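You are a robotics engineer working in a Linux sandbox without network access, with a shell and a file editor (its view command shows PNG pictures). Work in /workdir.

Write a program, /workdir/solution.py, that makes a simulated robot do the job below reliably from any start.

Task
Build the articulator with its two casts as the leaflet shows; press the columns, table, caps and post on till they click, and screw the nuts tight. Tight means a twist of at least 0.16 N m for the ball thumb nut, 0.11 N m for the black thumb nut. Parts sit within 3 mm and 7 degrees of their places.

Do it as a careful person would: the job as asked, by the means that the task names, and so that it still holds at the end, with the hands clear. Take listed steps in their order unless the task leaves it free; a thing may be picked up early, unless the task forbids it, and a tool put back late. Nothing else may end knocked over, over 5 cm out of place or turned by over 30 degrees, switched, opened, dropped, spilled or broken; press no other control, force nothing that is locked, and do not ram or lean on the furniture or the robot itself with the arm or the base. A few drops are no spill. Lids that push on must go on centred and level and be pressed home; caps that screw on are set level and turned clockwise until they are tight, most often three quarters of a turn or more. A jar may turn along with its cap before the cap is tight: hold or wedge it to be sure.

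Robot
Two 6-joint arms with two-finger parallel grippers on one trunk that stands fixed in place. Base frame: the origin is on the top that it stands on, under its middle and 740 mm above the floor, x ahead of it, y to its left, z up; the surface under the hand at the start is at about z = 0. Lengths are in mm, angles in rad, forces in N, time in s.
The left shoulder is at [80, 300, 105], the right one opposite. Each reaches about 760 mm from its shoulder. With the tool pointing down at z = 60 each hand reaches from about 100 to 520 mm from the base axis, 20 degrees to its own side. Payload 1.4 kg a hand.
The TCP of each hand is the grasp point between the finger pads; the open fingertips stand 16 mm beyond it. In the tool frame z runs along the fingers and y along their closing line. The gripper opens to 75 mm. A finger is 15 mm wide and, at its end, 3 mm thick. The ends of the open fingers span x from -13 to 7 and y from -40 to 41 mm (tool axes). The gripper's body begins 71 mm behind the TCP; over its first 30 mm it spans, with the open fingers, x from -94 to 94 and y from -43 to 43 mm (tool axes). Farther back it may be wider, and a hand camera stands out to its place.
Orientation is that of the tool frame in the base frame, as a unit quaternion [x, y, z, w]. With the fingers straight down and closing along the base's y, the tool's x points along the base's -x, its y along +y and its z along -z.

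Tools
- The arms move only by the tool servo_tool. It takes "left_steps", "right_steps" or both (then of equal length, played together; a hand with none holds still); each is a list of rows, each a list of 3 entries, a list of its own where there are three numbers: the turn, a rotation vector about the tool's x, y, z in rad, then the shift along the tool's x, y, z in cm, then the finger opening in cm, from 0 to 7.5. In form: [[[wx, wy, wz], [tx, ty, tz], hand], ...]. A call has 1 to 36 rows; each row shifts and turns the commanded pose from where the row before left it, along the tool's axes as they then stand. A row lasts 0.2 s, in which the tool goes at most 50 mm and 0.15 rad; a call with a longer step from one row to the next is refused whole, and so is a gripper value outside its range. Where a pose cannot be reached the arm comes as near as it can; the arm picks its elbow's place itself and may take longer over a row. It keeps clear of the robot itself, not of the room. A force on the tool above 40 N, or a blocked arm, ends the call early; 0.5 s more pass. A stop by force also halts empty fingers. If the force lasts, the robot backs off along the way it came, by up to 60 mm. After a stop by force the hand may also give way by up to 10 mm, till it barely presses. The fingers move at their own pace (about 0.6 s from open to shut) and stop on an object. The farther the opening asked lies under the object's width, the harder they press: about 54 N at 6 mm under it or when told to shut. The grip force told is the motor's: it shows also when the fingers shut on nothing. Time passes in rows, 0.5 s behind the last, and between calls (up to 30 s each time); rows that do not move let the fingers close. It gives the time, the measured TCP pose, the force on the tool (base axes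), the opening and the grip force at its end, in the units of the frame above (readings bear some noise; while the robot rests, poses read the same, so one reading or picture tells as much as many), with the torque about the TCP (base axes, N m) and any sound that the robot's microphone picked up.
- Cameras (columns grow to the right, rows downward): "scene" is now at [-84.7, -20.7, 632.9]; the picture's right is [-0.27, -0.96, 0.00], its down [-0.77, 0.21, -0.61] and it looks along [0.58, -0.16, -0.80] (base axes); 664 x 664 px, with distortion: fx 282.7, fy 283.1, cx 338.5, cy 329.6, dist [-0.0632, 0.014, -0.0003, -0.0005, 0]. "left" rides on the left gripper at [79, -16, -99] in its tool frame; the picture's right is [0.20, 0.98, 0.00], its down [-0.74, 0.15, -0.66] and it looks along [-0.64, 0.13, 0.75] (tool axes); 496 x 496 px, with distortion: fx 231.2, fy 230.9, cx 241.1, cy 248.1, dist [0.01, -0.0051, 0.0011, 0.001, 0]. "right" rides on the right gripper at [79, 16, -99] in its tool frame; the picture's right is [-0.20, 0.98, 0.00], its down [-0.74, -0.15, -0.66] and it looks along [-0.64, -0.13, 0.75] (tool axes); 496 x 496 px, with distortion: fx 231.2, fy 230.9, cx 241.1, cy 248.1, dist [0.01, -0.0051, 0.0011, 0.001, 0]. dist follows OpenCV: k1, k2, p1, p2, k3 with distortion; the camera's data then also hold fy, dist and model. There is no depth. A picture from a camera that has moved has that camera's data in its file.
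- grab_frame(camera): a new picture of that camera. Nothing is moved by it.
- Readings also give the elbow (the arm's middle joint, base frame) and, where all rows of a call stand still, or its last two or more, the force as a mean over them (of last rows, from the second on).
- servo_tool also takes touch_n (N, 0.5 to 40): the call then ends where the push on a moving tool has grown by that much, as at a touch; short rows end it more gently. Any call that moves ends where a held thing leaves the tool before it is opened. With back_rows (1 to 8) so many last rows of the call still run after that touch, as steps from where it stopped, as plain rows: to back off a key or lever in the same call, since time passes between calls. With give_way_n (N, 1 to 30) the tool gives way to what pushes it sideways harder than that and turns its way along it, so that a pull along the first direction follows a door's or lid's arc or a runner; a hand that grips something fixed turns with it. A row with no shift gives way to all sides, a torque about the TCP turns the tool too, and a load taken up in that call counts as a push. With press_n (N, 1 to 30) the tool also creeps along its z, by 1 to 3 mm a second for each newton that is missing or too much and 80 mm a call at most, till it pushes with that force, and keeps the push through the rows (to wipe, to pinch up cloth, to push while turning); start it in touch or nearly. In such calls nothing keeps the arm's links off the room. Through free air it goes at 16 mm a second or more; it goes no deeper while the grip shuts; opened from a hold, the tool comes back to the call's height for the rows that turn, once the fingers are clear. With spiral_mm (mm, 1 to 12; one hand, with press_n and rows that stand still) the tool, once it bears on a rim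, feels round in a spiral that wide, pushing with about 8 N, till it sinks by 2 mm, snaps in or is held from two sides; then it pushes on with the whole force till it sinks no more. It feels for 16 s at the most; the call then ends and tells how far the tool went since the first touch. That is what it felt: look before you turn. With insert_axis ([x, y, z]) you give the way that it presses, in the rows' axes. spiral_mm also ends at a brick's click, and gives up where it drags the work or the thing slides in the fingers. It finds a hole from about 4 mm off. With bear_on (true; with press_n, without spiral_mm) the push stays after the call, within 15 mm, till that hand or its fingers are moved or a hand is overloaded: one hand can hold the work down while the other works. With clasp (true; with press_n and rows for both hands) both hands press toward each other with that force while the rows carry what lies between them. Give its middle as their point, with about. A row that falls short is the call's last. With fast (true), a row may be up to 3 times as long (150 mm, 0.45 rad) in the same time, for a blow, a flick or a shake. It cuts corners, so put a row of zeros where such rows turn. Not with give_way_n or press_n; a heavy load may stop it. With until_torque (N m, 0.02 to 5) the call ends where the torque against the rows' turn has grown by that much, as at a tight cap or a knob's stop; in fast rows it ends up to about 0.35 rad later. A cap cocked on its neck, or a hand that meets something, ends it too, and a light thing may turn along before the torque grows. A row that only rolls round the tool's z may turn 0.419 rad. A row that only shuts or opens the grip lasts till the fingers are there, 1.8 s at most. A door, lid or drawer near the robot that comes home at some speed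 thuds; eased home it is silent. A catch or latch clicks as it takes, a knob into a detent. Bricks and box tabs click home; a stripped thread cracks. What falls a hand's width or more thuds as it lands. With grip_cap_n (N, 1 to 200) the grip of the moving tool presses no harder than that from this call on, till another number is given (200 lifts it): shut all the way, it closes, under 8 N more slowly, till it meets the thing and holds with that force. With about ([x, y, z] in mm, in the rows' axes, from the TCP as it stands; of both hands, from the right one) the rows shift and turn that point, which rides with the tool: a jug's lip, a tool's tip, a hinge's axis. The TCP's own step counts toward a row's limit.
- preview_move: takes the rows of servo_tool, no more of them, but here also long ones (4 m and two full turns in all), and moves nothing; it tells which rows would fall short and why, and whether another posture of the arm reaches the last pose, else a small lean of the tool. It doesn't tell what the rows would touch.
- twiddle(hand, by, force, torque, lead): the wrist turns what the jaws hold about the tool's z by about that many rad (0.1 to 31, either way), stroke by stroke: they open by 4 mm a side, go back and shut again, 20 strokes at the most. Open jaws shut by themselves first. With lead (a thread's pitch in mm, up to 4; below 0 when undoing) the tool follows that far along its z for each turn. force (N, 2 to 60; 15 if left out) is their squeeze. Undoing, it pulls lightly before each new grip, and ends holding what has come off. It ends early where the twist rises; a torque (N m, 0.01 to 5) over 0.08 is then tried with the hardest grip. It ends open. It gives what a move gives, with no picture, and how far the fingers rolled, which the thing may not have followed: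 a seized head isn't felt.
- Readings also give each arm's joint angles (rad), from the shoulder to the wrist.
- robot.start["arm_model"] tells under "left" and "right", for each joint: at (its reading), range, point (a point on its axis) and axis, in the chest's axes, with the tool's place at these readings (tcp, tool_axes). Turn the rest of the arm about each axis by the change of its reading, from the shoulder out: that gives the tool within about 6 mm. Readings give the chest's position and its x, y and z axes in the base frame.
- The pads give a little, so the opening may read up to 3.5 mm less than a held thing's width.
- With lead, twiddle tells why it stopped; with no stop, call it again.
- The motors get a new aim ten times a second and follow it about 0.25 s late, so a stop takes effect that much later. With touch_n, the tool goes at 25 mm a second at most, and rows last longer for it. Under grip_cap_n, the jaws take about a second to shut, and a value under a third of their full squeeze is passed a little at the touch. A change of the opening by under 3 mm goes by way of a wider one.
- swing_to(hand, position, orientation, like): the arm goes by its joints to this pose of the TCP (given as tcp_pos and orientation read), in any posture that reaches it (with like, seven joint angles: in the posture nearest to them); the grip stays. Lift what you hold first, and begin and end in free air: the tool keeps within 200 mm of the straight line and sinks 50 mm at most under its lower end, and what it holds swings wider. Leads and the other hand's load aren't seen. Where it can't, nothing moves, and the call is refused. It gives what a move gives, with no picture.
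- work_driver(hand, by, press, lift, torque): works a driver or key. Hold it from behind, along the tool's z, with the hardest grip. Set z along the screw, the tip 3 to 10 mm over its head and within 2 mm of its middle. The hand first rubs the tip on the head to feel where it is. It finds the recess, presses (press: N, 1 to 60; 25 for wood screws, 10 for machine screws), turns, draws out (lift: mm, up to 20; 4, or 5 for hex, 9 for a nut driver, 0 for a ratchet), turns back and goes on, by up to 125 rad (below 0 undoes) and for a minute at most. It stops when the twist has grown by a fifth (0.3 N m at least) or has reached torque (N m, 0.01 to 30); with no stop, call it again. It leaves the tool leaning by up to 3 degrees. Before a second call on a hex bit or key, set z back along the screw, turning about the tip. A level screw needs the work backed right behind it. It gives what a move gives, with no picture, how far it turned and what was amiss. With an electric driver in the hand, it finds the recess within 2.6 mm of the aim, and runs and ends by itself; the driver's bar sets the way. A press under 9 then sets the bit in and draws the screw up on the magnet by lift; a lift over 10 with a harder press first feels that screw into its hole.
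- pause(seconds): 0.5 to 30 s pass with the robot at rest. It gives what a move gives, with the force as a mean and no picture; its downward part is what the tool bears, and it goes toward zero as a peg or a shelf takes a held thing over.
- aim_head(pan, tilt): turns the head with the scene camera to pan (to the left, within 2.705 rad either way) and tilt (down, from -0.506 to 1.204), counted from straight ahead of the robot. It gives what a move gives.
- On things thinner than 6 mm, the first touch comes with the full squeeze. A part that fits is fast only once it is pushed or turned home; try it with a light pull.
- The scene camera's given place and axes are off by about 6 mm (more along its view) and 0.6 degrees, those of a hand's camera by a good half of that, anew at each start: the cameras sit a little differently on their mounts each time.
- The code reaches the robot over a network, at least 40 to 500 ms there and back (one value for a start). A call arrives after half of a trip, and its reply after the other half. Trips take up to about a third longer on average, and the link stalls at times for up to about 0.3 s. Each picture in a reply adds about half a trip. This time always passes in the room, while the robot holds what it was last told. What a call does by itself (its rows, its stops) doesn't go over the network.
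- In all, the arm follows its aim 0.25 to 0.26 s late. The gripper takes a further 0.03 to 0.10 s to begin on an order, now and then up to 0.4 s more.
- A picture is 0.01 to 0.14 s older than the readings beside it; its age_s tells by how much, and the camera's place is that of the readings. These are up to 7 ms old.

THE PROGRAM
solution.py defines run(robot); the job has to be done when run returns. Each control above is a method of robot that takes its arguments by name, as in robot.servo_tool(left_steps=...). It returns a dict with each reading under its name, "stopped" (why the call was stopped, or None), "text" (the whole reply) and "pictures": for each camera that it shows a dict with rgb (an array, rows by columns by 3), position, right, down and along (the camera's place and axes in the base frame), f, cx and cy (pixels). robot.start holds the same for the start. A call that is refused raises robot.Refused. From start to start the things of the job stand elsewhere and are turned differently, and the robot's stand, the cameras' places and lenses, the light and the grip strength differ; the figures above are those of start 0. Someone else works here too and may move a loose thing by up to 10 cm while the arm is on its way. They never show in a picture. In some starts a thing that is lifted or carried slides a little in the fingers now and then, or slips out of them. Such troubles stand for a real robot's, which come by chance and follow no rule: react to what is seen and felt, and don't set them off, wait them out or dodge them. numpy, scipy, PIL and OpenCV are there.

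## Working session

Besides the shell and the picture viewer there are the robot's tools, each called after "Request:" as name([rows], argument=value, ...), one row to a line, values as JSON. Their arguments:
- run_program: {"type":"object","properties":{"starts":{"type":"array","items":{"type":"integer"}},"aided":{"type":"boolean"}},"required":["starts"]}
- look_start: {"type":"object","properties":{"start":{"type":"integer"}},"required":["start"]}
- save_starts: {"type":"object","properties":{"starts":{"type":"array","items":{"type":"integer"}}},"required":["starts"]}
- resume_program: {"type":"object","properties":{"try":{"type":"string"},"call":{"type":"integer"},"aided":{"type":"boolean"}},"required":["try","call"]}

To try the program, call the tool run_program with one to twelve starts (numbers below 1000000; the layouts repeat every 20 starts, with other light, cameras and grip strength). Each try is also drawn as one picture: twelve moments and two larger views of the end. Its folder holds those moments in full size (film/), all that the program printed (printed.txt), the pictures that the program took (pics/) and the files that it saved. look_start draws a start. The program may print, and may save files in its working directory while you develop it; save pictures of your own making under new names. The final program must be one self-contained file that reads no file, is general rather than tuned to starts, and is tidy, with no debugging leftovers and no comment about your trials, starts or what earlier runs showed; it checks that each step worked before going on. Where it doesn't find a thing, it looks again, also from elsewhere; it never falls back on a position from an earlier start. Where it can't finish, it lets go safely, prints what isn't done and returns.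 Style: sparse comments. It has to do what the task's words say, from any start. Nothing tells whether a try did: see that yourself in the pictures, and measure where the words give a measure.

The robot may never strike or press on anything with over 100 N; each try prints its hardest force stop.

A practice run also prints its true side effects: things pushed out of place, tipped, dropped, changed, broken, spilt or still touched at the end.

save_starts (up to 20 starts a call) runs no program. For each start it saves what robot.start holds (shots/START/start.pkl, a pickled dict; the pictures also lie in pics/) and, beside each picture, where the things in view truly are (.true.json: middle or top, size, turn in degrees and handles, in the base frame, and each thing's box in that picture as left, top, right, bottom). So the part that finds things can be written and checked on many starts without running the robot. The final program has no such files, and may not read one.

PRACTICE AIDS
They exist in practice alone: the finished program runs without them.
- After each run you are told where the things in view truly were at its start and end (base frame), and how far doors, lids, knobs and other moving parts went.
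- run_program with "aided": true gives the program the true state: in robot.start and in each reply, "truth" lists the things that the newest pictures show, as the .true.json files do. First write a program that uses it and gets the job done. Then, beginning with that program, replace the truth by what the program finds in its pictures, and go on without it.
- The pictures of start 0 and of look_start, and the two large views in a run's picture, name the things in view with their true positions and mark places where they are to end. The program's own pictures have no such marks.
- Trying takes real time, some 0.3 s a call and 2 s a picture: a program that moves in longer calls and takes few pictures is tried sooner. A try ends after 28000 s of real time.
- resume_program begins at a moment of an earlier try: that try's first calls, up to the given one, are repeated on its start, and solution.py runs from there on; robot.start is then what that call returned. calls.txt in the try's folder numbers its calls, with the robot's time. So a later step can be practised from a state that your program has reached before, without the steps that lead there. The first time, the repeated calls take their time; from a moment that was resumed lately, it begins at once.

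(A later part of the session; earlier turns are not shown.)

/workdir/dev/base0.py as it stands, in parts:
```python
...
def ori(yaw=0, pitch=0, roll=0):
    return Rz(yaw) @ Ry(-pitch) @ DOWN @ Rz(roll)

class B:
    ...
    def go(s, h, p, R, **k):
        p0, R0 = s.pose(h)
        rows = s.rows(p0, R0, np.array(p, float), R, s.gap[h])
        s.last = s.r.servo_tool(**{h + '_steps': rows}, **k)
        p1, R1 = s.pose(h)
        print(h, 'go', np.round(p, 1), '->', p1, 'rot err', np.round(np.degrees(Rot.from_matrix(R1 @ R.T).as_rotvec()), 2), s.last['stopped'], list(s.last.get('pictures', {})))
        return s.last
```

View /workdir/pics/a.png

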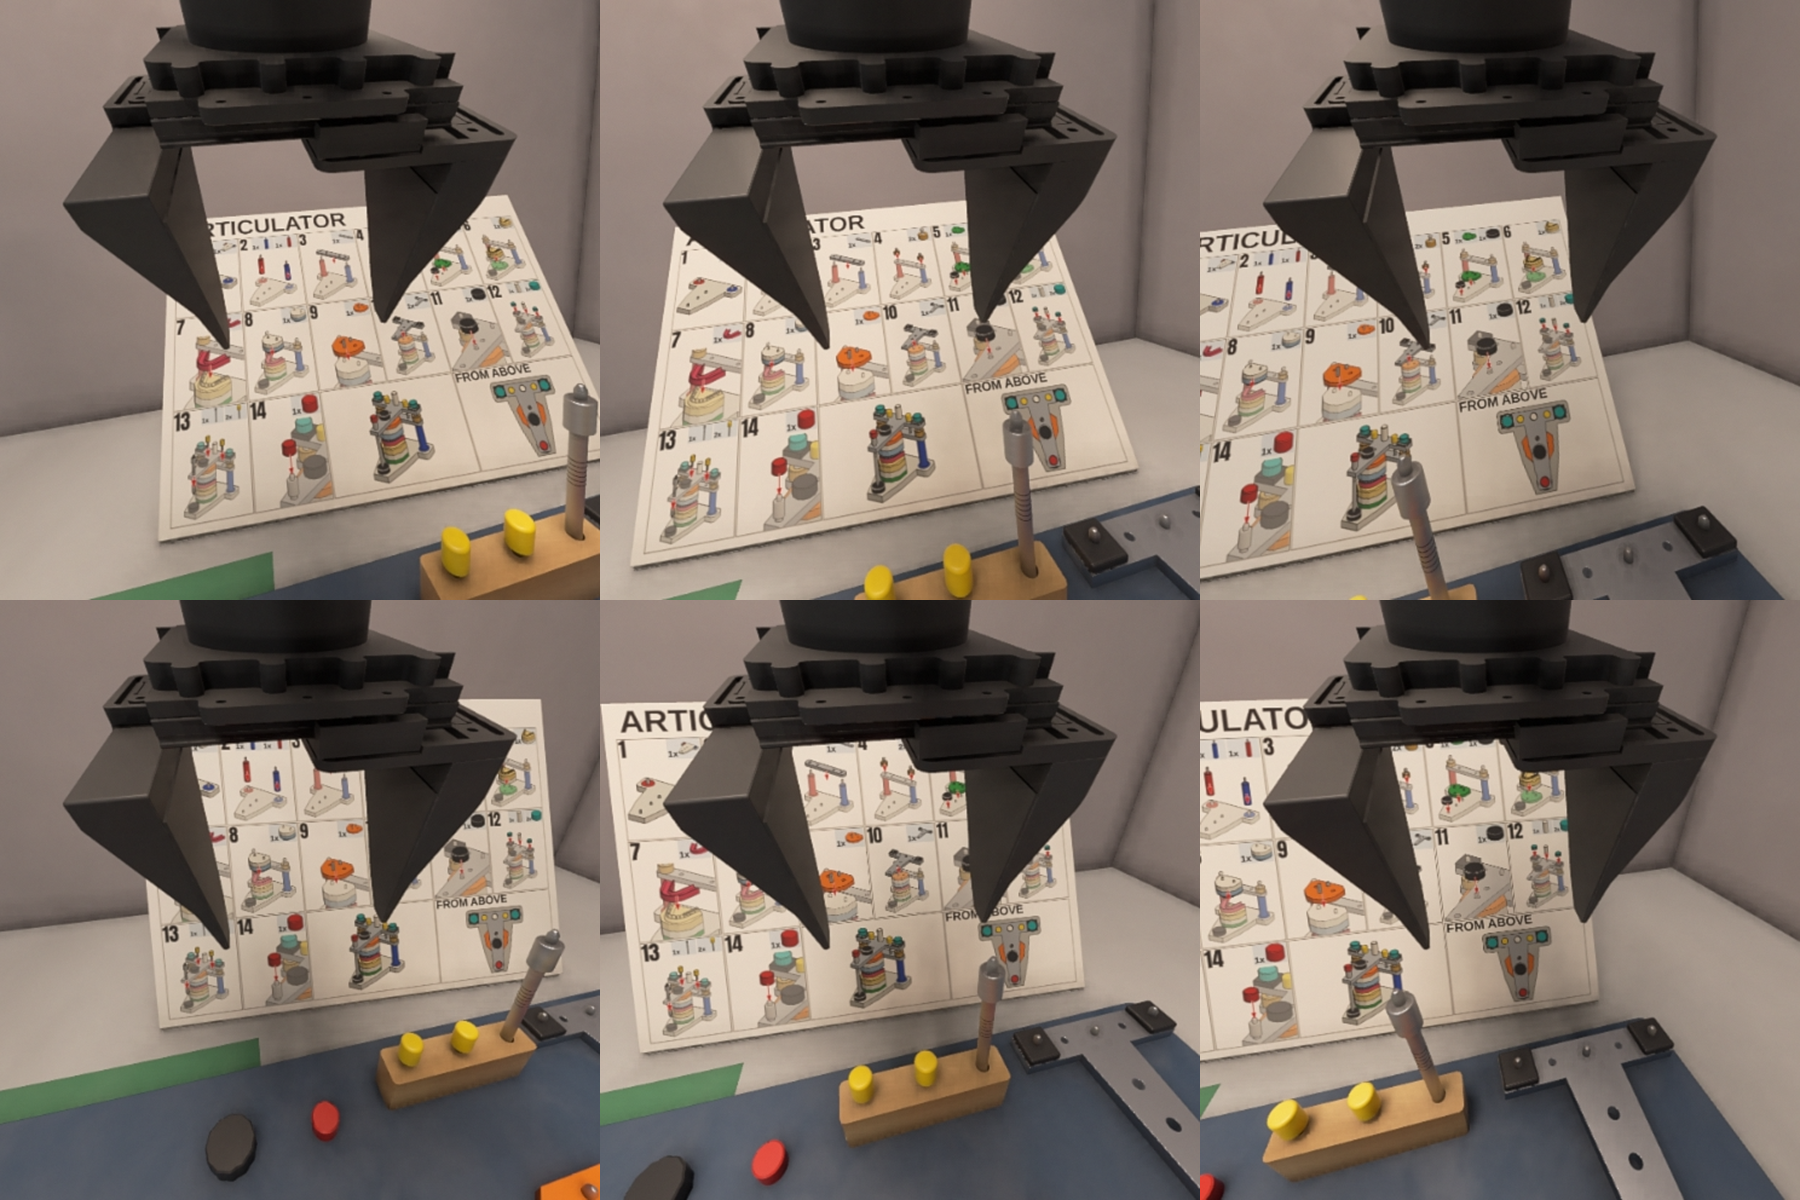

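```bash
cd /workdir; cat > dev/cam.py <<'EOF'
import numpy as np, json, cv2
from PIL import Image
def load(path):
    c = json.load(open(path + '.json'))
    for k in ('position','right','down','along','dist'): c[k] = np.array(c[k], float)
    c['rgb'] = np.array(Image.open(path + '.png').convert('RGB'))
    return c
def K(c): return np.array([[c['f'],0,c['cx']],[0,c['fy'],c['cy']],[0,0,1.]])
def Rc(c): return np.array([c['right'],c['down'],c['along']]).T
def ray(c, uv):
    n = cv2.undistortPoints(np.array(uv,float).reshape(-1,1,2), K(c), c['dist']).reshape(-1,2)
    d = np.c_[n, np.ones(len(n))] @ Rc(c).T
    return d/np.linalg.norm(d,axis=1)[:,None]
def proj(c, P):
    q = (np.array(P,float).reshape(-1,3)-c['position']) @ Rc(c)
    x,y = q[:,0]/q[:,2], q[:,1]/q[:,2]
    k1,k2,p1,p2,k3 = c['dist']; r2=x*x+y*y; f=1+k1*r2+k2*r2*r2
    return np.c_[c['f']*(x*f+2*p1*x*y+p2*(r2+2*x*x))+c['cx'], c['fy']*(y*f+p1*(r2+2*y*y)+2*p2*x*y)+c['cy']]
def tri(obs):
    A=np.zeros((3,3));b=np.zeros(3)
    for c,uv in obs:
        d=ray(c,uv)[0];M=np.eye(3)-np.outer(d,d);A+=M;b+=M@c['position']
    return np.linalg.solve(A,b)
def plane(c,uv,z):
    d=ray(c,uv); return c['position']+d*((z-c['position'][2])/d[:,2])[:,None]
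EOF
cd dev; python3 -c "
from cam import *
C={n:load(f'../runs/003_start2/pics/{n:03d}_right') for n in [8,14,21,11,18,25]}
def u(x,y): return (495-(x%600)*496/600, 495-(y%600)*496/600)
print('BL',tri([(C[8],u(160,541)),(C[14],u(631,567)),(C[11],u(161,1028)),(C[18],u(641,1052))]))
print('BR',tri([(C[21],u(1634,490)),(C[14],u(1138,468)),(C[25],u(1599,999)),(C[18],u(1084,987))]))
print('TR',tri([(C[8],u(508,195)),(C[21],u(1563,197)),(C[11],u(541,700))]))
"
```

```text
BL [518.70566349  33.25295296  15.38986627]
BR [ 505.45516295 -399.81832848   -2.89255433]
TR [ 635.68811818 -407.01917325  266.57392198]
```

```bash
cd /workdir; cat dev/base0.py > solution.py; cat >> solution.py <<'EOF'

def run(robot):
    b = B(robot)
    b.go('right', [400, -150, 220], ori(0, 40))
    up = np.array([0.44, 0, 0.9]); n = np.array([-0.9, 0, 0.44])
    O = np.array([508., 0, 3.])
    b.gap['right'] = 7.5
    k = 0
    for v in (300, 230):
        ys = np.arange(-10, -400, -70)
        for y in (ys if k % 2 == 0 else ys[::-1]):
            p = O + up * v + n * 35 + [0, y - 15, 0]
            b.go('right', p, ori(0, 62))
            robot.grab_frame(camera='right')
        k += 1
    for y in (-10, -80, -150):
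        p = O + up * 150 + n * 35 + [0, y - 15, 0]
        b.go('right', p, ori(0, 55))
        robot.grab_frame(camera='right')
    b.go('right', O + up * 230 + n * 35 + [0, -165, 0], ori(0, 55))
    for y in (-210, -280, -350):
        p = O + up * 180 + n * 35 + [0, y - 15, 0]
        b.go('right', p, ori(0, 45))
        robot.grab_frame(camera='right')
EOF
```

```text
(no output)
```

Request:
run_program(starts=[2])

```text
start 2: the program ran to its end; ended at 27 s after 38 calls; force stops 0; side effects: none; picture: runs/004_start2/film.png
truly, at the start (base frame, mm): cross bar middle [230.0, 55.0, 13.0], turned -90.0 degrees; green mounting plate middle [225.0, -200.0, 16.0], turned -90.0 degrees; yellow lower cast middle [230.0, -297.0, 28.0], turned -90.0 degrees; pink wax bite middle [327.0, 60.0, 14.0], turned -90.0 degrees; blue upper cast middle [230.0, -394.0, 32.0], turned -90.0 degrees; orange mounting plate middle [320.0, -240.0, 22.0], turned -90.0 degrees; upper frame middle [372.0, -360.0, 21.0], turned -90.0 degrees; yellow lock pin middle [415.0, -170.0, 37.0], turned -90.0 degrees; yellow lock pin middle [415.0, -210.0, 37.0], turned -90.0 degrees; incisal pin middle [416.0, -248.0, 73.0], turned -90.0 degrees; red column middle [420.0, 155.0, 51.0], turned -90.0 degrees; blue column middle [420.0, 220.0, 51.0], turned -90.0 degrees; ball thumb nut middle [360.0, 155.0, 24.0], turned -90.0 degrees; ball thumb nut middle [360.0, 220.0, 24.0], turned -90.0 degrees; incisal table middle [300.0, 155.0, 14.0], turned -90.0 degrees; black thumb nut middle [405.0, -50.0, 15.0], turned -90.0 degrees
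truly, at the end (base frame, mm): cross bar middle [230.0, 55.0, 13.0], turned -90.0 degrees; green mounting plate middle [225.0, -200.0, 16.0], turned -90.0 degrees; yellow lower cast middle [230.0, -297.0, 28.0], turned -90.0 degrees; pink wax bite middle [327.0, 60.0, 14.0], turned -90.0 degrees; blue upper cast middle [230.0, -394.0, 32.0], turned -90.0 degrees; orange mounting plate middle [320.0, -240.0, 22.0], turned -90.0 degrees; upper frame middle [372.0, -360.0, 21.0], turned -90.0 degrees; yellow lock pin middle [415.0, -170.0, 37.0], turned -90.0 degrees; yellow lock pin middle [415.0, -210.0, 37.0], turned -90.0 degrees; incisal pin middle [416.0, -248.0, 73.0], turned -90.0 degrees; red column middle [420.0, 155.0, 51.0], turned -90.0 degrees; blue column middle [420.0, 220.0, 51.0], turned -90.0 degrees; ball thumb nut middle [360.0, 155.0, 24.0], turned -90.0 degrees; ball thumb nut middle [360.0, 220.0, 24.0], turned -90.0 degrees; incisal table middle [300.0, 155.0, 14.0], turned -90.0 degrees; black thumb nut middle [405.0, -50.0, 15.0], turned -90.0 degrees
right go [ 400 -150  220] -> [ 399.1 -149.   219.8] rot err [-0.01  0.59  0.36] None []
right go [608.5 -25.  288.4] -> [576.8 -46.4 284.3] rot err [1.34 1.74 0.  ] None []
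right go [608.5 -95.  288.4] -> [604.5 -96.5 285.1] rot err [-0.92  1.17 -0.69] None []
right go [ 608.5 -165.   288.4] -> [ 609.5 -165.6  283.3] rot err [-0.51  0.51 -0.04] None []
right go [ 608.5 -235.   288.4] -> [ 608.9 -234.1  289. ] rot err [0.08 0.31 0.31] None []
right go [ 608.5 -305.   288.4] -> [ 608.1 -304.1  288.1] rot err [ 0.   -0.26  0.  ] None []
right go [ 608.5 -375.   288.4] -> [ 609.7 -376.5  292.3] rot err [-0.02 -0.93 -0.41] None []
right go [ 577.7 -375.   225.4] -> [ 576.5 -374.3  222.2] rot err [0.18 0.82 0.37] None []
right go [ 577.7 -305.   225.4] -> [ 578.1 -304.1  224.5] rot err [-0.35  0.15  0.59] None []
right go [ 577.7 -235.   225.4] -> [ 578.  -236.5  230.5] rot err [ 0.08 -0.83  0.31] None []
right go [ 577.7 -165.   225.4] -> [ 577.6 -165.3  226.2] rot err [ 0.18 -0.42 -0.29] None []
right go [577.7 -95.  225.4] -> [579.6 -93.4 224.3] rot err [ 0.02  0.41 -0.26] None []
right go [577.7 -25.  225.4] -> [578.  -25.9 226.6] rot err [0.14 0.31 0.22] None []
right go [542.5 -25.  153.4] -> [542.2 -25.5 148.5] rot err [-0.72  0.23 -0.11] None []
right go [542.5 -95.  153.4] -> [542.  -95.6 153. ] rot err [ 0.42 -0.03 -0.56] None []
right go [ 542.5 -165.   153.4] -> [ 542.5 -164.2  155.3] rot err [ 0.21 -0.03 -0.15] None []
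right go [ 577.7 -165.   225.4] -> [ 577.9 -165.2  226.3] rot err [ 0.15 -0.54 -0.05] None []
right go [ 555.7 -225.   180.4] -> [ 559.6 -223.9  182.5] rot err [-0.36  0.08 -0.03] None []
right go [ 555.7 -295.   180.4] -> [ 554.1 -295.4  177. ] rot err [0.06 0.84 0.15] None []
right go [ 555.7 -365.   180.4] -> [ 554.7 -366.   182. ] rot err [ 0.32 -0.54  0.13] None []
```

```bash
cd /workdir/dev; cat > rect.py <<'EOF'
from cam import *
import glob
fs=sorted(glob.glob('../runs/004_start2/pics/*_right.png'))[1:]
O=np.array([508.,0,3]);up=np.array([0.44,0,0.9])
W=Image.new('RGB',(6*330,3*330))
for i,f in enumerate(fs):
    W.paste(Image.open(f).rotate(180).resize((330,330)),((i%6)*330,(i//6)*330))
W.save('../pics/a.png');print(fs)
EOF
python3 rect.py
```

```text
['../runs/004_start2/pics/003_right.png', '../runs/004_start2/pics/005_right.png', '../runs/004_start2/pics/008_right.png', '../runs/004_start2/pics/010_right.png', '../runs/004_start2/pics/012_right.png', '../runs/004_start2/pics/014_right.png', '../runs/004_start2/pics/017_right.png', '../runs/004_start2/pics/019_right.png', '../runs/004_start2/pics/021_right.png', '../runs/004_start2/pics/023_right.png', '../runs/004_start2/pics/025_right.png', '../runs/004_start2/pics/028_right.png', '../runs/004_start2/pics/030_right.png', '../runs/004_start2/pics/032_right.png', '../runs/004_start2/pics/034_right.png', '../runs/004_start2/pics/038_right.png', '../runs/004_start2/pics/040_right.png', '../runs/004_start2/pics/042_right.png']
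```

View /workdir/pics/a.png

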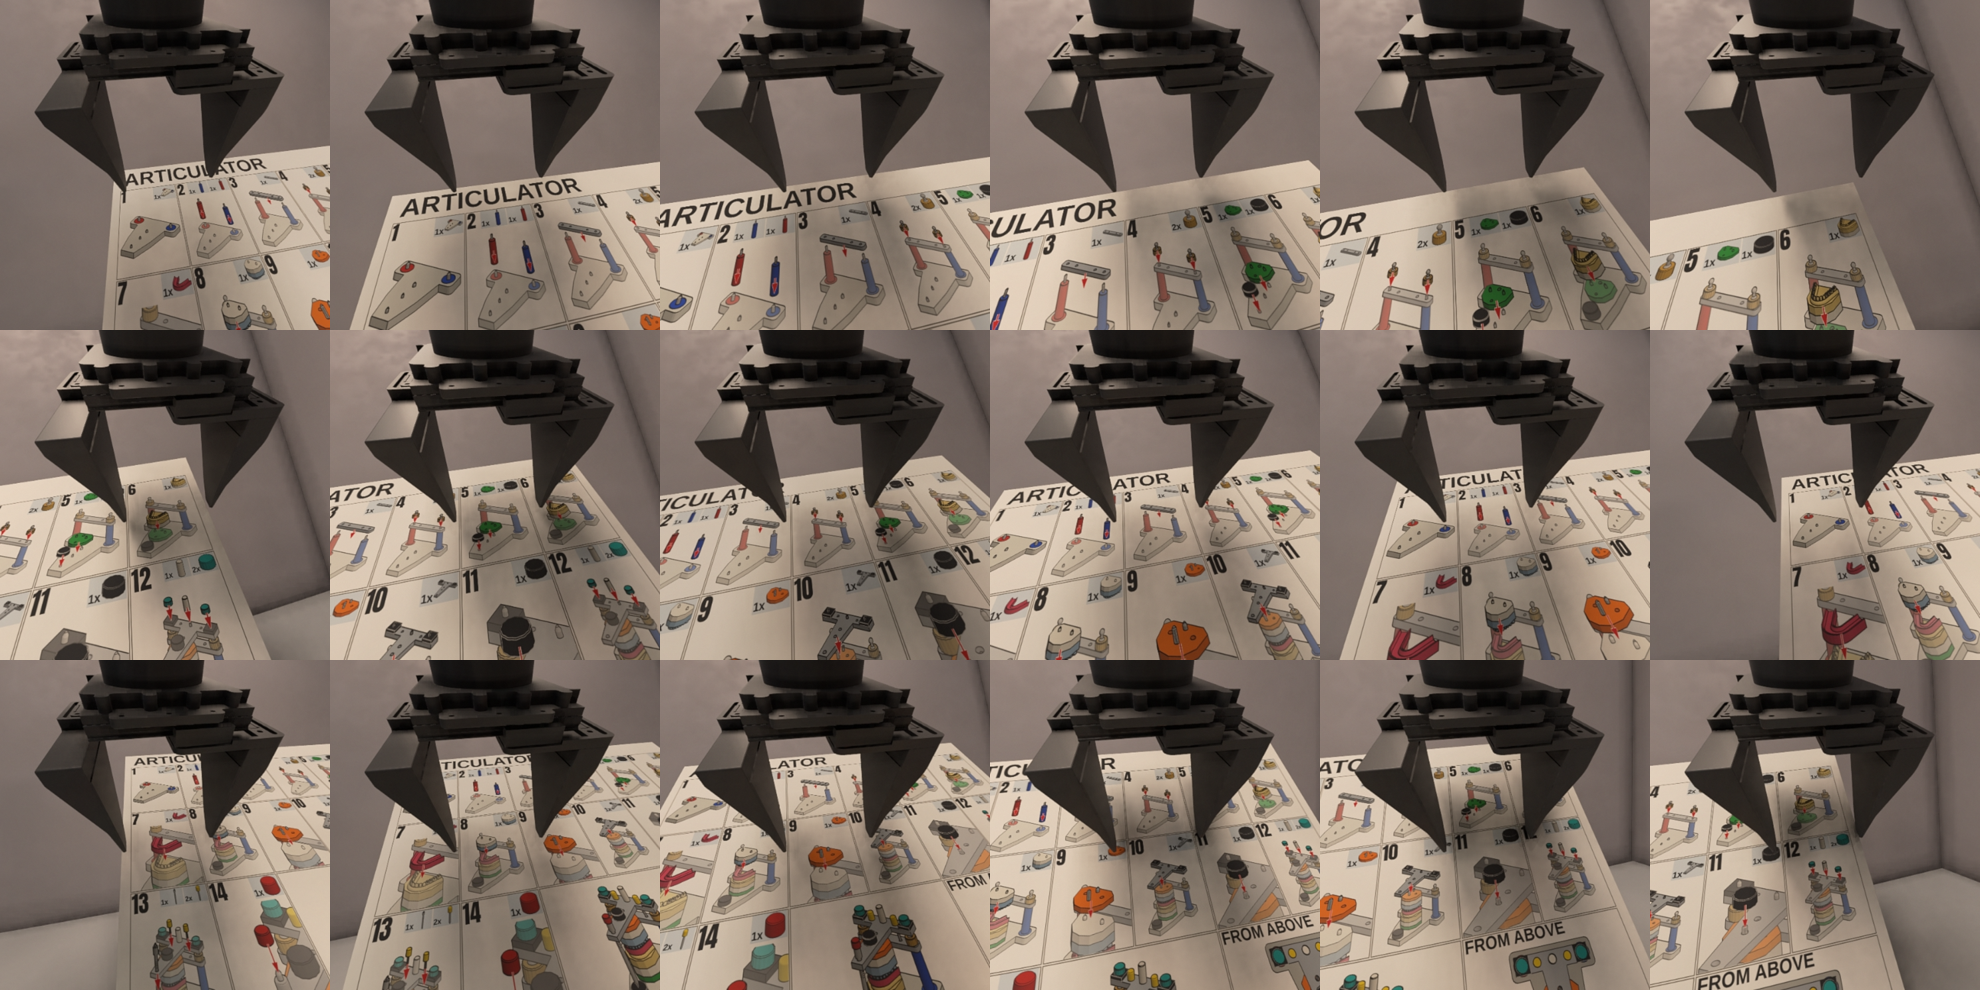

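```bash
cd /workdir/dev; cat > rect.py <<'EOF'
from cam import *
import glob
fs=sorted(glob.glob('../runs/004_start2/pics/*_right.png'))[1:]+[f'../runs/003_start2/pics/{n:03d}_right.png' for n in (8,14,21,11,18,25)]
O=np.array([512.,40,5]);up=np.array([0.44,0,0.9])
S=4.5
Wd,H=int(460*S),int(310*S)
u,v=np.meshgrid(np.arange(Wd)/S,(H-np.arange(H))/S-10)
P=(O+u[...,None]*np.array([0,-1,0])+v[...,None]*up).reshape(-1,3)
ims=[np.array(Image.open(f).convert('RGB')) for f in fs]
dark=(np.percentile([i.max(2) for i in ims],90,axis=0)<105).astype(np.uint8)
dark=cv2.dilate(cv2.morphologyEx(dark,cv2.MORPH_OPEN,np.ones((3,3))),np.ones((13,13)))
dark[400:]=1
R=[]
for f in fs:
    c=load(f[:-4]); uv=proj(c,P).reshape(H,Wd,2).astype(np.float32)
    q=(P-c['position'])@Rc(c); ok=((q[:,2]>20)&(np.hypot(q[:,0],q[:,1])<1.7*q[:,2])).reshape(H,Wd)
    im=cv2.remap(c['rgb'],uv[...,0],uv[...,1],cv2.INTER_LANCZOS4)
    m=cv2.remap(1-dark,uv[...,0],uv[...,1],cv2.INTER_NEAREST)*ok
    gy,gx=np.gradient(uv[...,0]);hy,hx=np.gradient(uv[...,1])
    w=(np.abs(gx*hy-gy*hx)*m).astype(np.float32)
    R.append((im,m.astype(np.uint8),w))
sift=cv2.SIFT_create(4000)
def feats(im,m): return sift.detectAndCompute(cv2.cvtColor(im,cv2.COLOR_RGB2GRAY),cv2.erode(m,np.ones((15,15))))
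order=[19,18,20,14,13,15,16,17,12,9,8,7,6,10,11,1,2,3,4,5,0]
acc=None
for i in order:
    im,m,w=R[i]
    if acc is not None:
        k0,d0=feats(acc,(best>0).astype(np.uint8));k1,d1=feats(im,m)
        mm=[a for a,b in cv2.BFMatcher().knnMatch(d1,d0,k=2) if a.distance<.8*b.distance and np.hypot(*(np.array(k1[a.queryIdx].pt)-k0[a.trainIdx].pt))<150]
        Hm,inl=cv2.findHomography(np.float32([k1[a.queryIdx].pt for a in mm]),np.float32([k0[a.trainIdx].pt for a in mm]),cv2.RANSAC,3)
        print(i,inl.sum())
        if inl.sum()<12: continue
        im=cv2.warpPerspective(im,Hm,(Wd,H),flags=cv2.INTER_CUBIC);w=cv2.warpPerspective(w,Hm,(Wd,H),flags=cv2.INTER_NEAREST)
        w=cv2.erode(w,np.ones((7,7)))
    bg=cv2.GaussianBlur(cv2.morphologyEx(cv2.resize(im,None,fx=.125,fy=.125,interpolation=cv2.INTER_AREA),cv2.MORPH_CLOSE,np.ones((25,25))),(0,0),4)
    im=np.clip(im/np.maximum(cv2.resize(bg,(Wd,H)),60.)*235,0,255).astype(np.uint8)
    if acc is None: acc=im.copy();best=w.copy()
    else:
        s=w>best;acc[s]=im[s];best[s]=w[s]
Image.fromarray(acc).save('../pics/leaflet.png')
EOF
python3 rect.py
```

```text
18 606
20 507
14 238
13 518
15 391
16 388
17 285
12 213
9 280
8 322
7 295
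6 224
10 178
11 161
1 105
2 199
3 219
4 146
5 95
0 131/workdir/dev/rect.py:20: RuntimeWarning: overflow encountered in multiply
  w=(np.abs(gx*hy-gy*hx)*m).astype(np.float32)
/workdir/dev/rect.py:20: RuntimeWarning: invalid value encountered in subtract
  w=(np.abs(gx*hy-gy*hx)*m).astype(np.float32)
/workdir/dev/rect.py:20: RuntimeWarning: invalid value encountered in multiply
  w=(np.abs(gx*hy-gy*hx)*m).astype(np.float32)
/workdir/dev/rect.py:15: RuntimeWarning: overflow encountered in cast
  c=load(f[:-4]); uv=proj(c,P).reshape(H,Wd,2).astype(np.float32)
```

View /workdir/pics/leaflet.png

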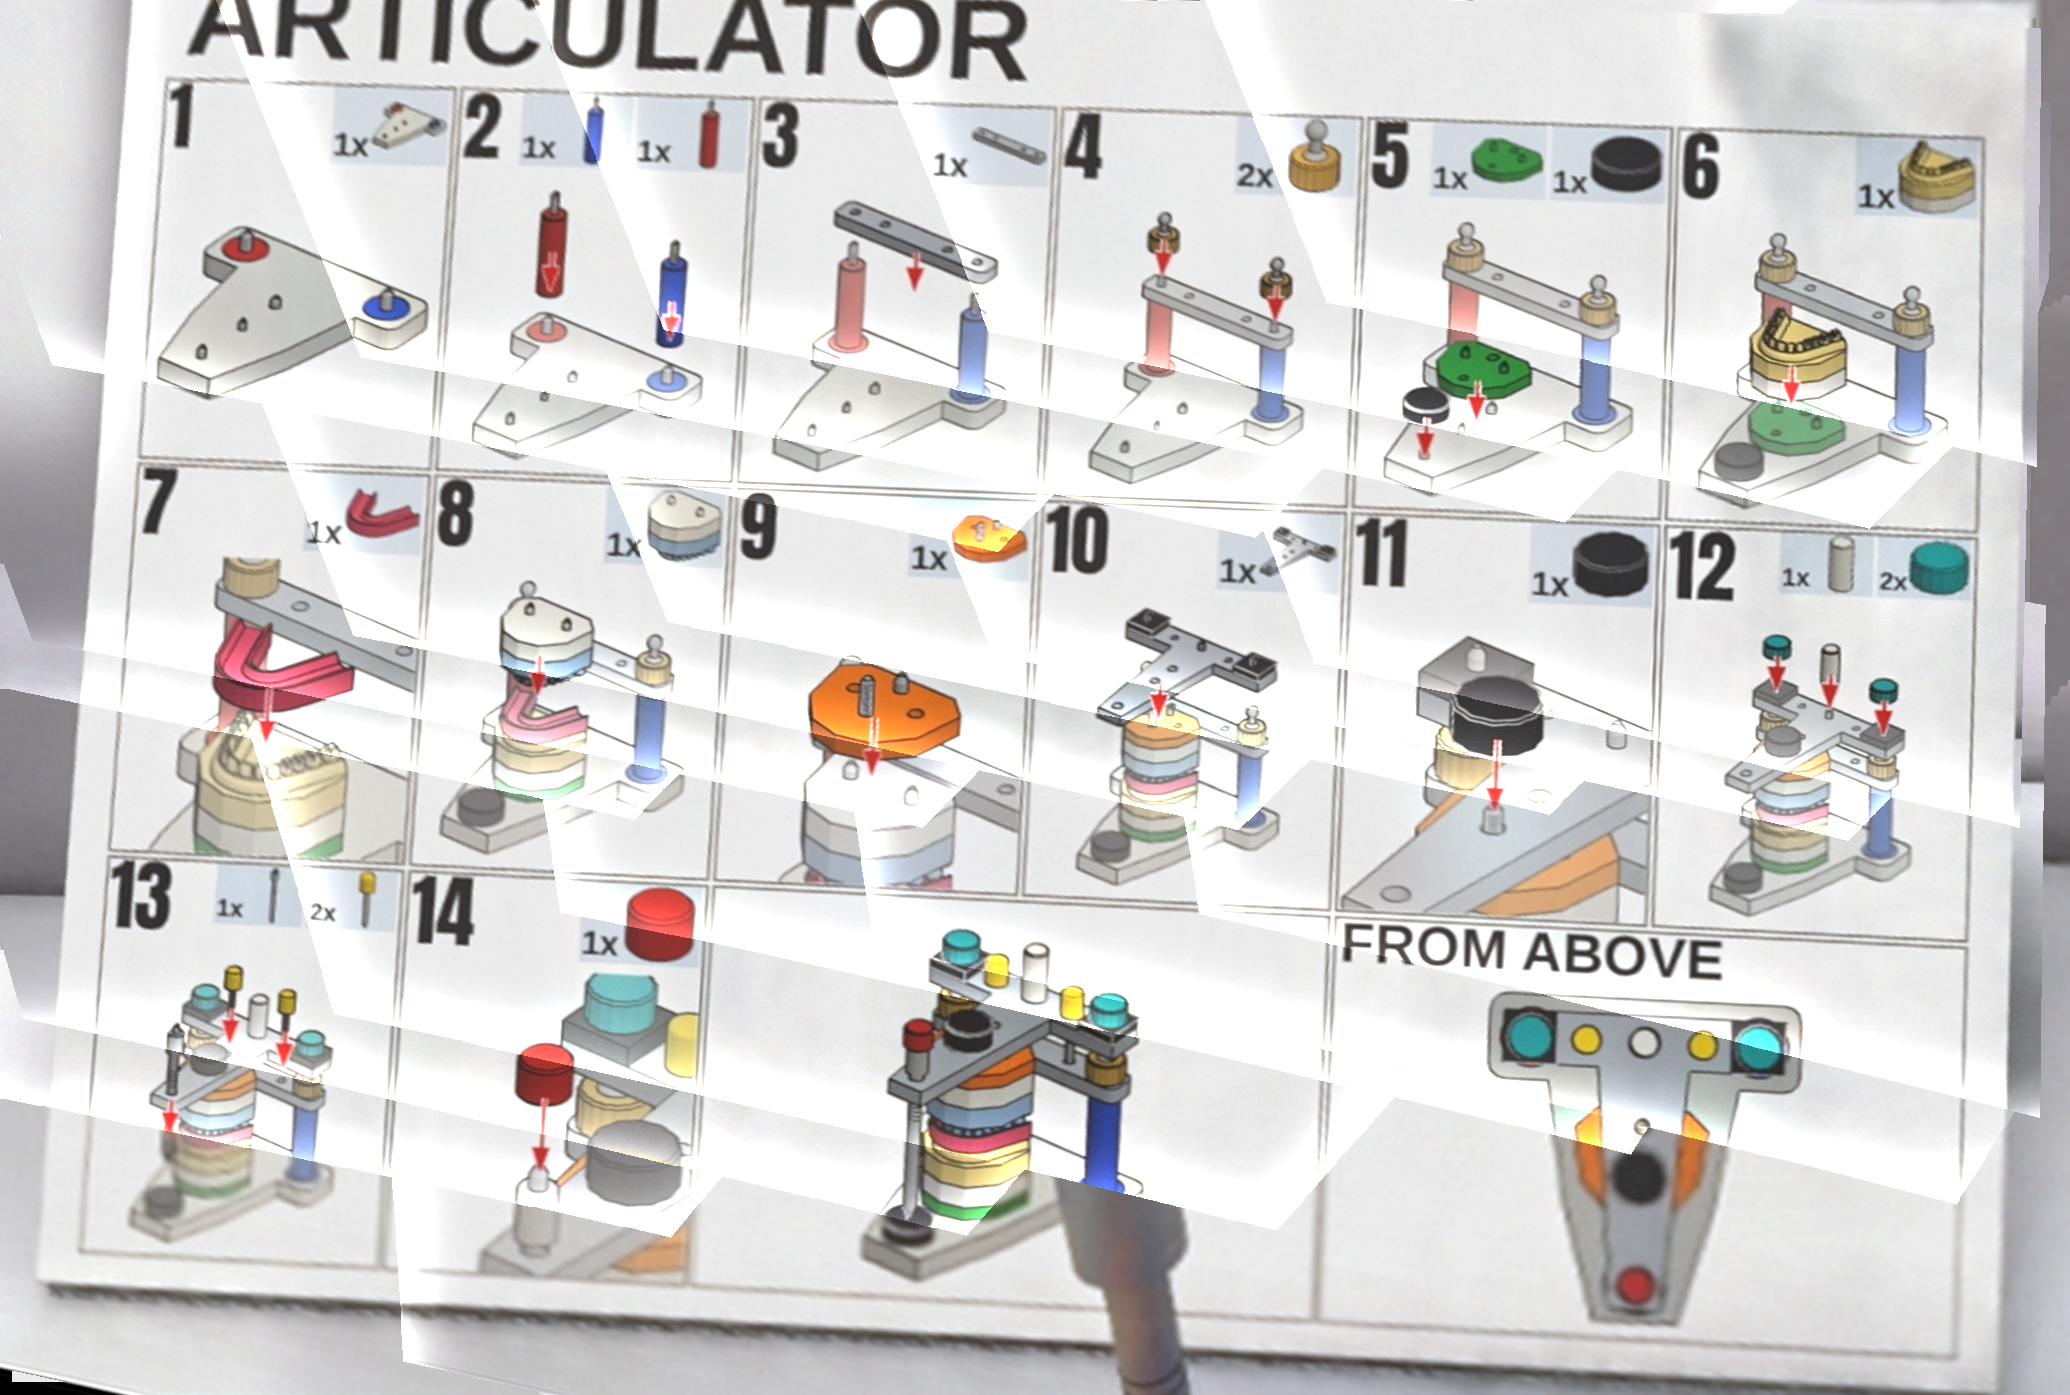

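```bash
cd /workdir; cat dev/base0.py > solution.py; cat >> solution.py <<'EOF'

def run(robot):
    b = B(robot)
    log = []
    def shot(h, p, R):
        b.go(h, p, R)
        r = robot.grab_frame(camera=h)
        log.append(dict(h=h, last={k: v for k, v in b.last.items() if k != 'pictures'}, pic=r['pictures'][h]))
    b.go('right', [330, -200, 150], ori(0, 0))
    for p, yaw, pitch in [
        ([330, -100, 130], 0, 0), ([330, -70, 70], 0, 0), ([290, -70, 60], 0, 0), ([250, -70, 60], 0, 0), ([230, -70, 60], 0, 25),
        ([300, -70, 60], 60, 0), ([300, -70, 60], 110, 0), ([300, -70, 60], -40, 0), ([380, -70, 60], 30, 20),
        ([260, -200, 70], 0, 0), ([230, -200, 60], 0, 0), ([230, -200, 60], 70, 0), ([230, -200, 60], -60, 0),
        ([260, -297, 90], 0, 0), ([230, -297, 80], 0, 0), ([230, -297, 80], 70, 0), ([230, -297, 80], -70, 0),
        ([260, -394, 90], 0, 0), ([230, -394, 85], 0, 0), ([230, -394, 85], 70, 0), ([230, -394, 85], -70, 0),
        ([330, -360, 80], 0, 0), ([370, -360, 70], 0, 0), ([440, -380, 65], 0, 0), ([370, -380, 70], -70, 0),
        ([330, -300, 80], 0, 0), ([340, -240, 70], 0, 0), ([320, -240, 70], 70, 0), ([320, -240, 70], -70, 0), ([330, -200, 120], 0, 20)]:
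        shot('right', p, ori(yaw, pitch))
    b.go('right', [300, -300, 150], ori(0, 0))
    for p, yaw, pitch in [
        ([330, 200, 130], 0, 0), ([330, 190, 80], 0, 0), ([270, 190, 70], 0, 0), ([240, 190, 70], -60, 0), ([300, 190, 70], -90, 0), ([300, 190, 70], 50, 0),
        ([330, 190, 80], 0, 30), ([370, 190, 130], 0, 30), ([330, 100, 130], -30, 0),
        ([340, 60, 55], 0, 0), ([327, 60, 50], -70, 0), ([327, 60, 50], 40, 0), ([260, 55, 50], 0, 0), ([230, 55, 50], -70, 0), ([290, 0, 70], -50, 0), ([300, -70, 90], -50, 30), ([345, -125, 110], -55, 40)]:
        shot('left', p, ori(yaw, pitch))
    pickle.dump(log, open('log.pkl', 'wb'))
EOF
```

```text
(no output)
```

Request:
run_program(starts=[2])

```text
start 2: the program ran to its end; ended at 103 s after 96 calls; force stops 1, the hardest at 48 N; side effects: none; picture: runs/005_start2/film.png
truly, at the start (base frame, mm): cross bar middle [230.0, 55.0, 13.0], turned -90.0 degrees; green mounting plate middle [225.0, -200.0, 16.0], turned -90.0 degrees; yellow lower cast middle [230.0, -297.0, 28.0], turned -90.0 degrees; pink wax bite middle [327.0, 60.0, 14.0], turned -90.0 degrees; blue upper cast middle [230.0, -394.0, 32.0], turned -90.0 degrees; orange mounting plate middle [320.0, -240.0, 22.0], turned -90.0 degrees; upper frame middle [372.0, -360.0, 21.0], turned -90.0 degrees; yellow lock pin middle [415.0, -170.0, 37.0], turned -90.0 degrees; yellow lock pin middle [415.0, -210.0, 37.0], turned -90.0 degrees; incisal pin middle [416.0, -248.0, 73.0], turned -90.0 degrees; red column middle [420.0, 155.0, 51.0], turned -90.0 degrees; blue column middle [420.0, 220.0, 51.0], turned -90.0 degrees; ball thumb nut middle [360.0, 155.0, 24.0], turned -90.0 degrees; ball thumb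 nut middle [360.0, 220.0, 24.0], turned -90.0 degrees; incisal table middle [300.0, 155.0, 14.0], turned -90.0 degrees; black thumb nut middle [405.0, -50.0, 15.0], turned -90.0 degrees
truly, at the end (base frame, mm): cross bar middle [165.0, 151.0, 13.0], turned -89.0 degrees; green mounting plate middle [163.0, -103.0, 16.0], turned -89.0 degrees; yellow lower cast middle [169.0, -200.0, 28.0], turned -89.0 degrees; pink wax bite middle [262.0, 158.0, 14.0], turned -89.0 degrees; blue upper cast middle [171.0, -297.0, 32.0], turned -89.0 degrees; orange mounting plate middle [258.0, -142.0, 22.0], turned -89.0 degrees; upper frame middle [311.0, -261.0, 21.0], turned -89.0 degrees; yellow lock pin middle [352.0, -69.0, 37.0], turned -89.0 degrees; yellow lock pin middle [353.0, -109.0, 37.0], turned -89.0 degrees; incisal pin middle [352.0, -147.0, 73.0], turned -101.0 degrees; red column middle [353.0, 255.0, 51.0], turned -90.0 degrees; ball thumb nut middle [293.0, 253.0, 24.0], turned -89.0 degrees; incisal table middle [233.0, 252.0, 14.0], turned -89.0 degrees; black thumb nut middle [341.0, 49.0, 15.0], turned -89.0 degrees; teal condyle cap middle [173.0, 257.0, 14.0], turned -89.0 degrees; red pin cap middle [342.0, -11.0, 15.0], turned -89.0 degrees
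ight go [ 230 -394   85] -> [ 230.5 -394.7   84.9] rot err [-0.19  0.13  0.94] None []
right go [ 330 -360   80] -> [ 329.6 -360.    80.9] rot err [ 0.   -0.34 -0.57] None []
right go [ 370 -360   70] -> [ 369.5 -361.    70.6] rot err [0.11 0.11 0.23] None []
right go [ 440 -380   65] -> [ 439.9 -379.1   64.9] rot err [ 0.11  0.11 -0.34] None []
right go [ 370 -380   70] -> [ 370.3 -381.3   68.8] rot err [-0.06  0.32  0.62] None []
right go [ 330 -300   80] -> [ 331.4 -306.4   80.1] rot err [-1.6  -0.23 -2.18] None []
right go [ 340 -240   70] -> [ 332.  -307.1   87.1] rot err [-13.1   -1.72  -7.82] stopped in row 3 (right hand): the force on the tool passed its limit at 48 N (the readings are from after the stop); the commanded pose is now the measured one []
right go [ 320 -240   70] -> [ 374.3 -241.4   83.2] rot err [ -0.07 -14.93  -5.19] None []
right go [ 320 -240   70] -> [ 263.8 -236.    73.4] rot err [ 3.92 15.23  8.38] None []
right go [ 330 -200  120] -> [ 327.8 -199.1  119.4] rot err [ 0.25  0.42 -0.77] None []
right go [ 300 -300  150] -> [ 301.9 -300.7  150.5] rot err [-0.57 -0.34 -0.34] None []
left go [330 200 130] -> [327.7 200.3 130.4] rot err [-0.23  0.34 -0.34] None []
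left go [330 190  80] -> [331.4 190.1  80.7] rot err [-0.23 -0.34 -0.11] None []
left go [270 190  70] -> [270.3 189.3  69.4] rot err [0.23 0.   0.11] None []
left go [240 190  70] -> [241.7 189.4  69.2] rot err [ 0.2  -0.11  0.67] None []
left go [300 190  70] -> [298.1 190.2  69.5] rot err [ 0.16  0.   -0.  ] None []
left go [300 190  70] -> [300.5 191.2  69.8] rot err [ 0.06  0.41 -0.82] None []
left go [330 190  80] -> [330.  189.1  80.8] rot err [-0.4   0.34  0.6 ] None []
left go [370 190 130] -> [369.8 190.5 130.9] rot err [ 0.02 -0.74  0.36] None []
left go [330 100 130] -> [328.8  99.8 129. ] rot err [ 0.47 -0.01 -0.27] None []
left go [340  60  55] -> [339.3  59.7  55.9] rot err [-0.11  0.11 -0.57] None []
left go [327  60  50] -> [327.5  60.   48.4] rot err [-0.03  0.16  0.78] None []
left go [327  60  50] -> [327.8  59.3  50.1] rot err [-0.04  0.11 -0.85] None []
left go [260  55  50] -> [259.9  55.2  49.9] rot err [0.   0.11 0.8 ] None []
left go [230  55  50] -> [229.3  55.   49.5] rot err [ 0.19 -0.13  0.11] None []
left go [290   0  70] -> [289.9   1.5  71.2] rot err [-0.15 -0.31 -0.93] None []
left go [300 -70  90] -> [300.8 -71.2  89.3] rot err [0.09 0.44 0.13] None []
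left go [ 345 -125  110] -> [ 343.6 -123.8  110.5] rot err [ 0.35 -0.15  0.68] None []
```

View /workdir/runs/005_start2/film.png

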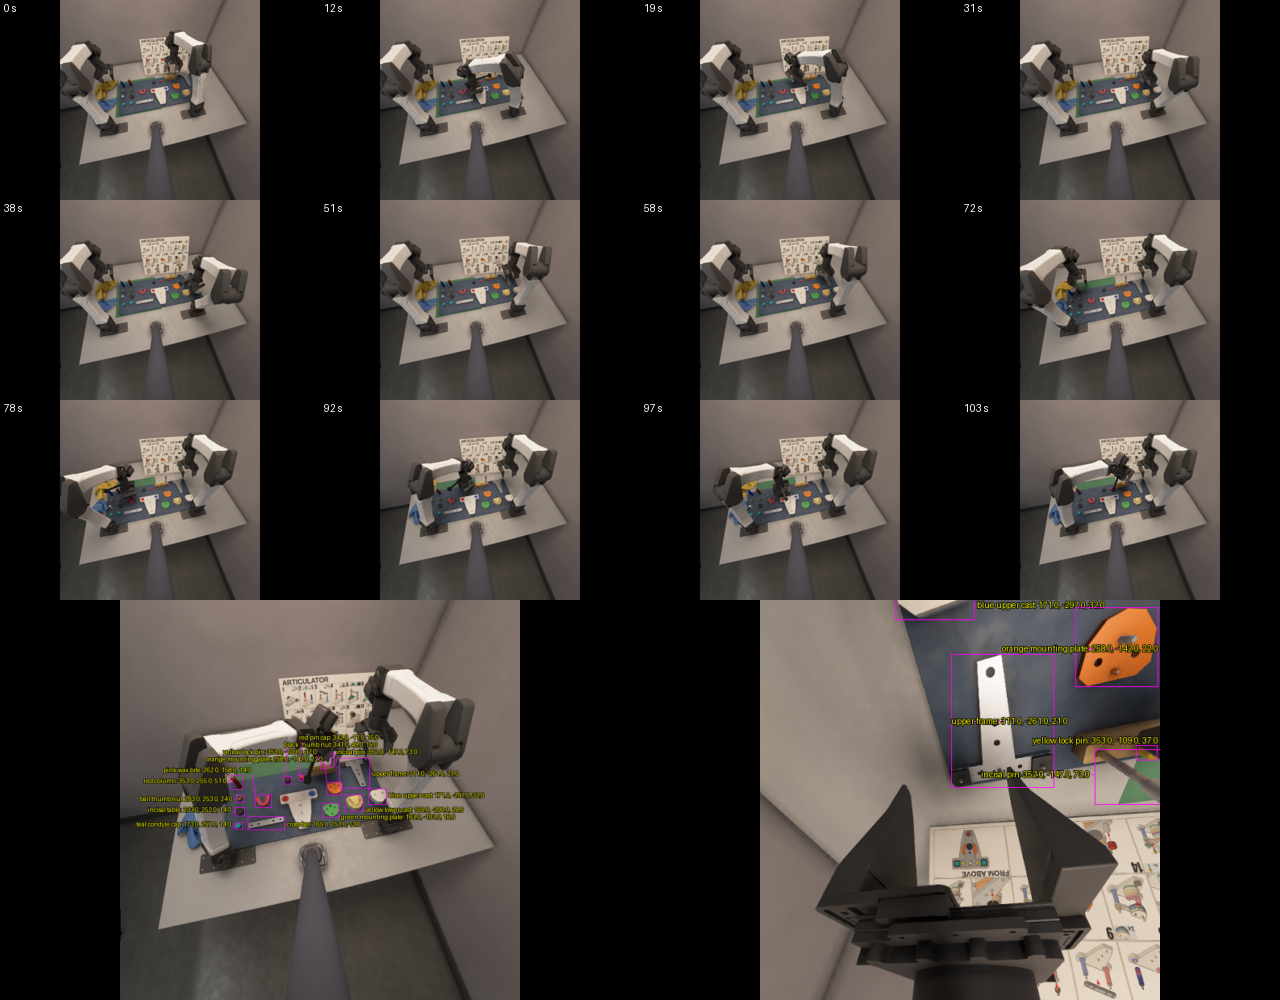

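```bash
cd /workdir; head -30 runs/005_start2/printed.txt; cat > dev/sheet.py <<'EOF'
import sys,glob
from PIL import Image, ImageDraw
def sheet(fs,out,cols=4,size=496,rot=True):
    rows=(len(fs)+cols-1)//cols
    W=Image.new('RGB',(cols*size,rows*size))
    for i,f in enumerate(fs):
        im=Image.open(f).convert('RGB')
        if rot and 'scene' not in f: im=im.rotate(180)
        im=im.resize((size,size),Image.LANCZOS); ImageDraw.Draw(im).text((5,5),f.split('/')[-1],fill=(255,255,0))
        W.paste(im,((i%cols)*size,(i//cols)*size))
    W.save(out)
if __name__=='__main__':
    sheet(sys.argv[3:],'/workdir/pics/a.png',int(sys.argv[1]),int(sys.argv[2]))
EOF
python3 dev/sheet.py 4 496 $(ls runs/005_start2/pics/*_right.png | sed -n 2,13p)
```

```text
right go [ 330 -200  150] -> [ 331.6 -198.9  150.8] rot err [0.23 0.11 0.34] None []
right go [ 330 -100  130] -> [ 327.9 -102.4  129.4] rot err [-0.11  0.11  0.11] None []
right go [330 -70  70] -> [330.  -68.6  69.9] rot err [ 0.11  0.   -0.23] None []
right go [290 -70  60] -> [289.6 -69.8  58.6] rot err [ 0.11  0.   -0.23] None []
right go [250 -70  60] -> [250.7 -70.4  60.1] rot err [-0.46  0.11  0.11] None []
right go [230 -70  60] -> [230.3 -70.2  60.5] rot err [ 0.22 -0.07  0.05] None []
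right go [300 -70  60] -> [301.6 -69.6  61.1] rot err [-0.32 -0.58 -0.67] None []
right go [300 -70  60] -> [299.  -71.5  57.7] rot err [-0.28  0.2   0.11] None []
right go [300 -70  60] -> [300.3 -68.7  60.2] rot err [0.12 0.32 1.1 ] None []
right go [380 -70  60] -> [379.1 -72.   61.2] rot err [ 0.04 -0.08 -1.42] None []
right go [ 260 -200   70] -> [ 263.3 -200.9   69.4] rot err [ 0.11 -0.23  1.38] None []
right go [ 230 -200   60] -> [ 228.5 -199.1   59.8] rot err [-0.23  0.34 -0.34] None []
right go [ 230 -200   60] -> [ 230.8 -199.9   59.5] rot err [ 0.23 -0.12 -0.52] None []
right go [ 230 -200   60] -> [ 232.3 -200.    59.9] rot err [ 0.13 -0.47  0.77] None []
right go [ 260 -297   90] -> [ 257.4 -296.6   89.8] rot err [-0.11 -0.11 -0.69] None []
right go [ 230 -297   80] -> [ 229.7 -298.6   80.6] rot err [-0.11  0.57 -0.11] None []
right go [ 230 -297   80] -> [ 231.6 -296.    79.3] rot err [ 0.29 -0.22 -0.36] None []
right go [ 230 -297   80] -> [ 228.9 -297.5   79.1] rot err [-0.13 -0.19  0.94] None []
right go [ 260 -394   90] -> [ 260.6 -395.    89.6] rot err [ 0.    0.   -0.57] None []
right go [ 230 -394   85] -> [ 229.6 -392.9   85.3] rot err [ 0.23  0.34 -0.23] None []
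right go [ 230 -394   85] -> [ 229.8 -394.6   85.3] rot err [ 0.04 -0.25 -0.11] None []
right go [ 230 -394   85] -> [ 230.5 -394.7   84.9] rot err [-0.19  0.13  0.94] None []
right go [ 330 -360   80] -> [ 329.6 -360.    80.9] rot err [ 0.   -0.34 -0.57] None []
right go [ 370 -360   70] -> [ 369.5 -361.    70.6] rot err [0.11 0.11 0.23] None []
right go [ 440 -380   65] -> [ 439.9 -379.1   64.9] rot err [ 0.11  0.11 -0.34] None []
right go [ 370 -380   70] -> [ 370.3 -381.3   68.8] rot err [-0.06  0.32  0.62] None []
right go [ 330 -300   80] -> [ 331.4 -306.4   80.1] rot err [-1.6  -0.23 -2.18] None []
right go [ 340 -240   70] -> [ 332.  -307.1   87.1] rot err [-13.1   -1.72  -7.82] stopped in row 3 (right hand): the force on the tool passed its limit at 48 N (the readings are from after the stop); the commanded pose is now the measured one []
right go [ 320 -240   70] -> [ 374.3 -241.4   83.2] rot err [ -0.07 -14.93  -5.19] None []
right go [ 320 -240   70] -> [ 263.8 -236.    73.4] rot err [ 3.92 15.23  8.38] None []
```

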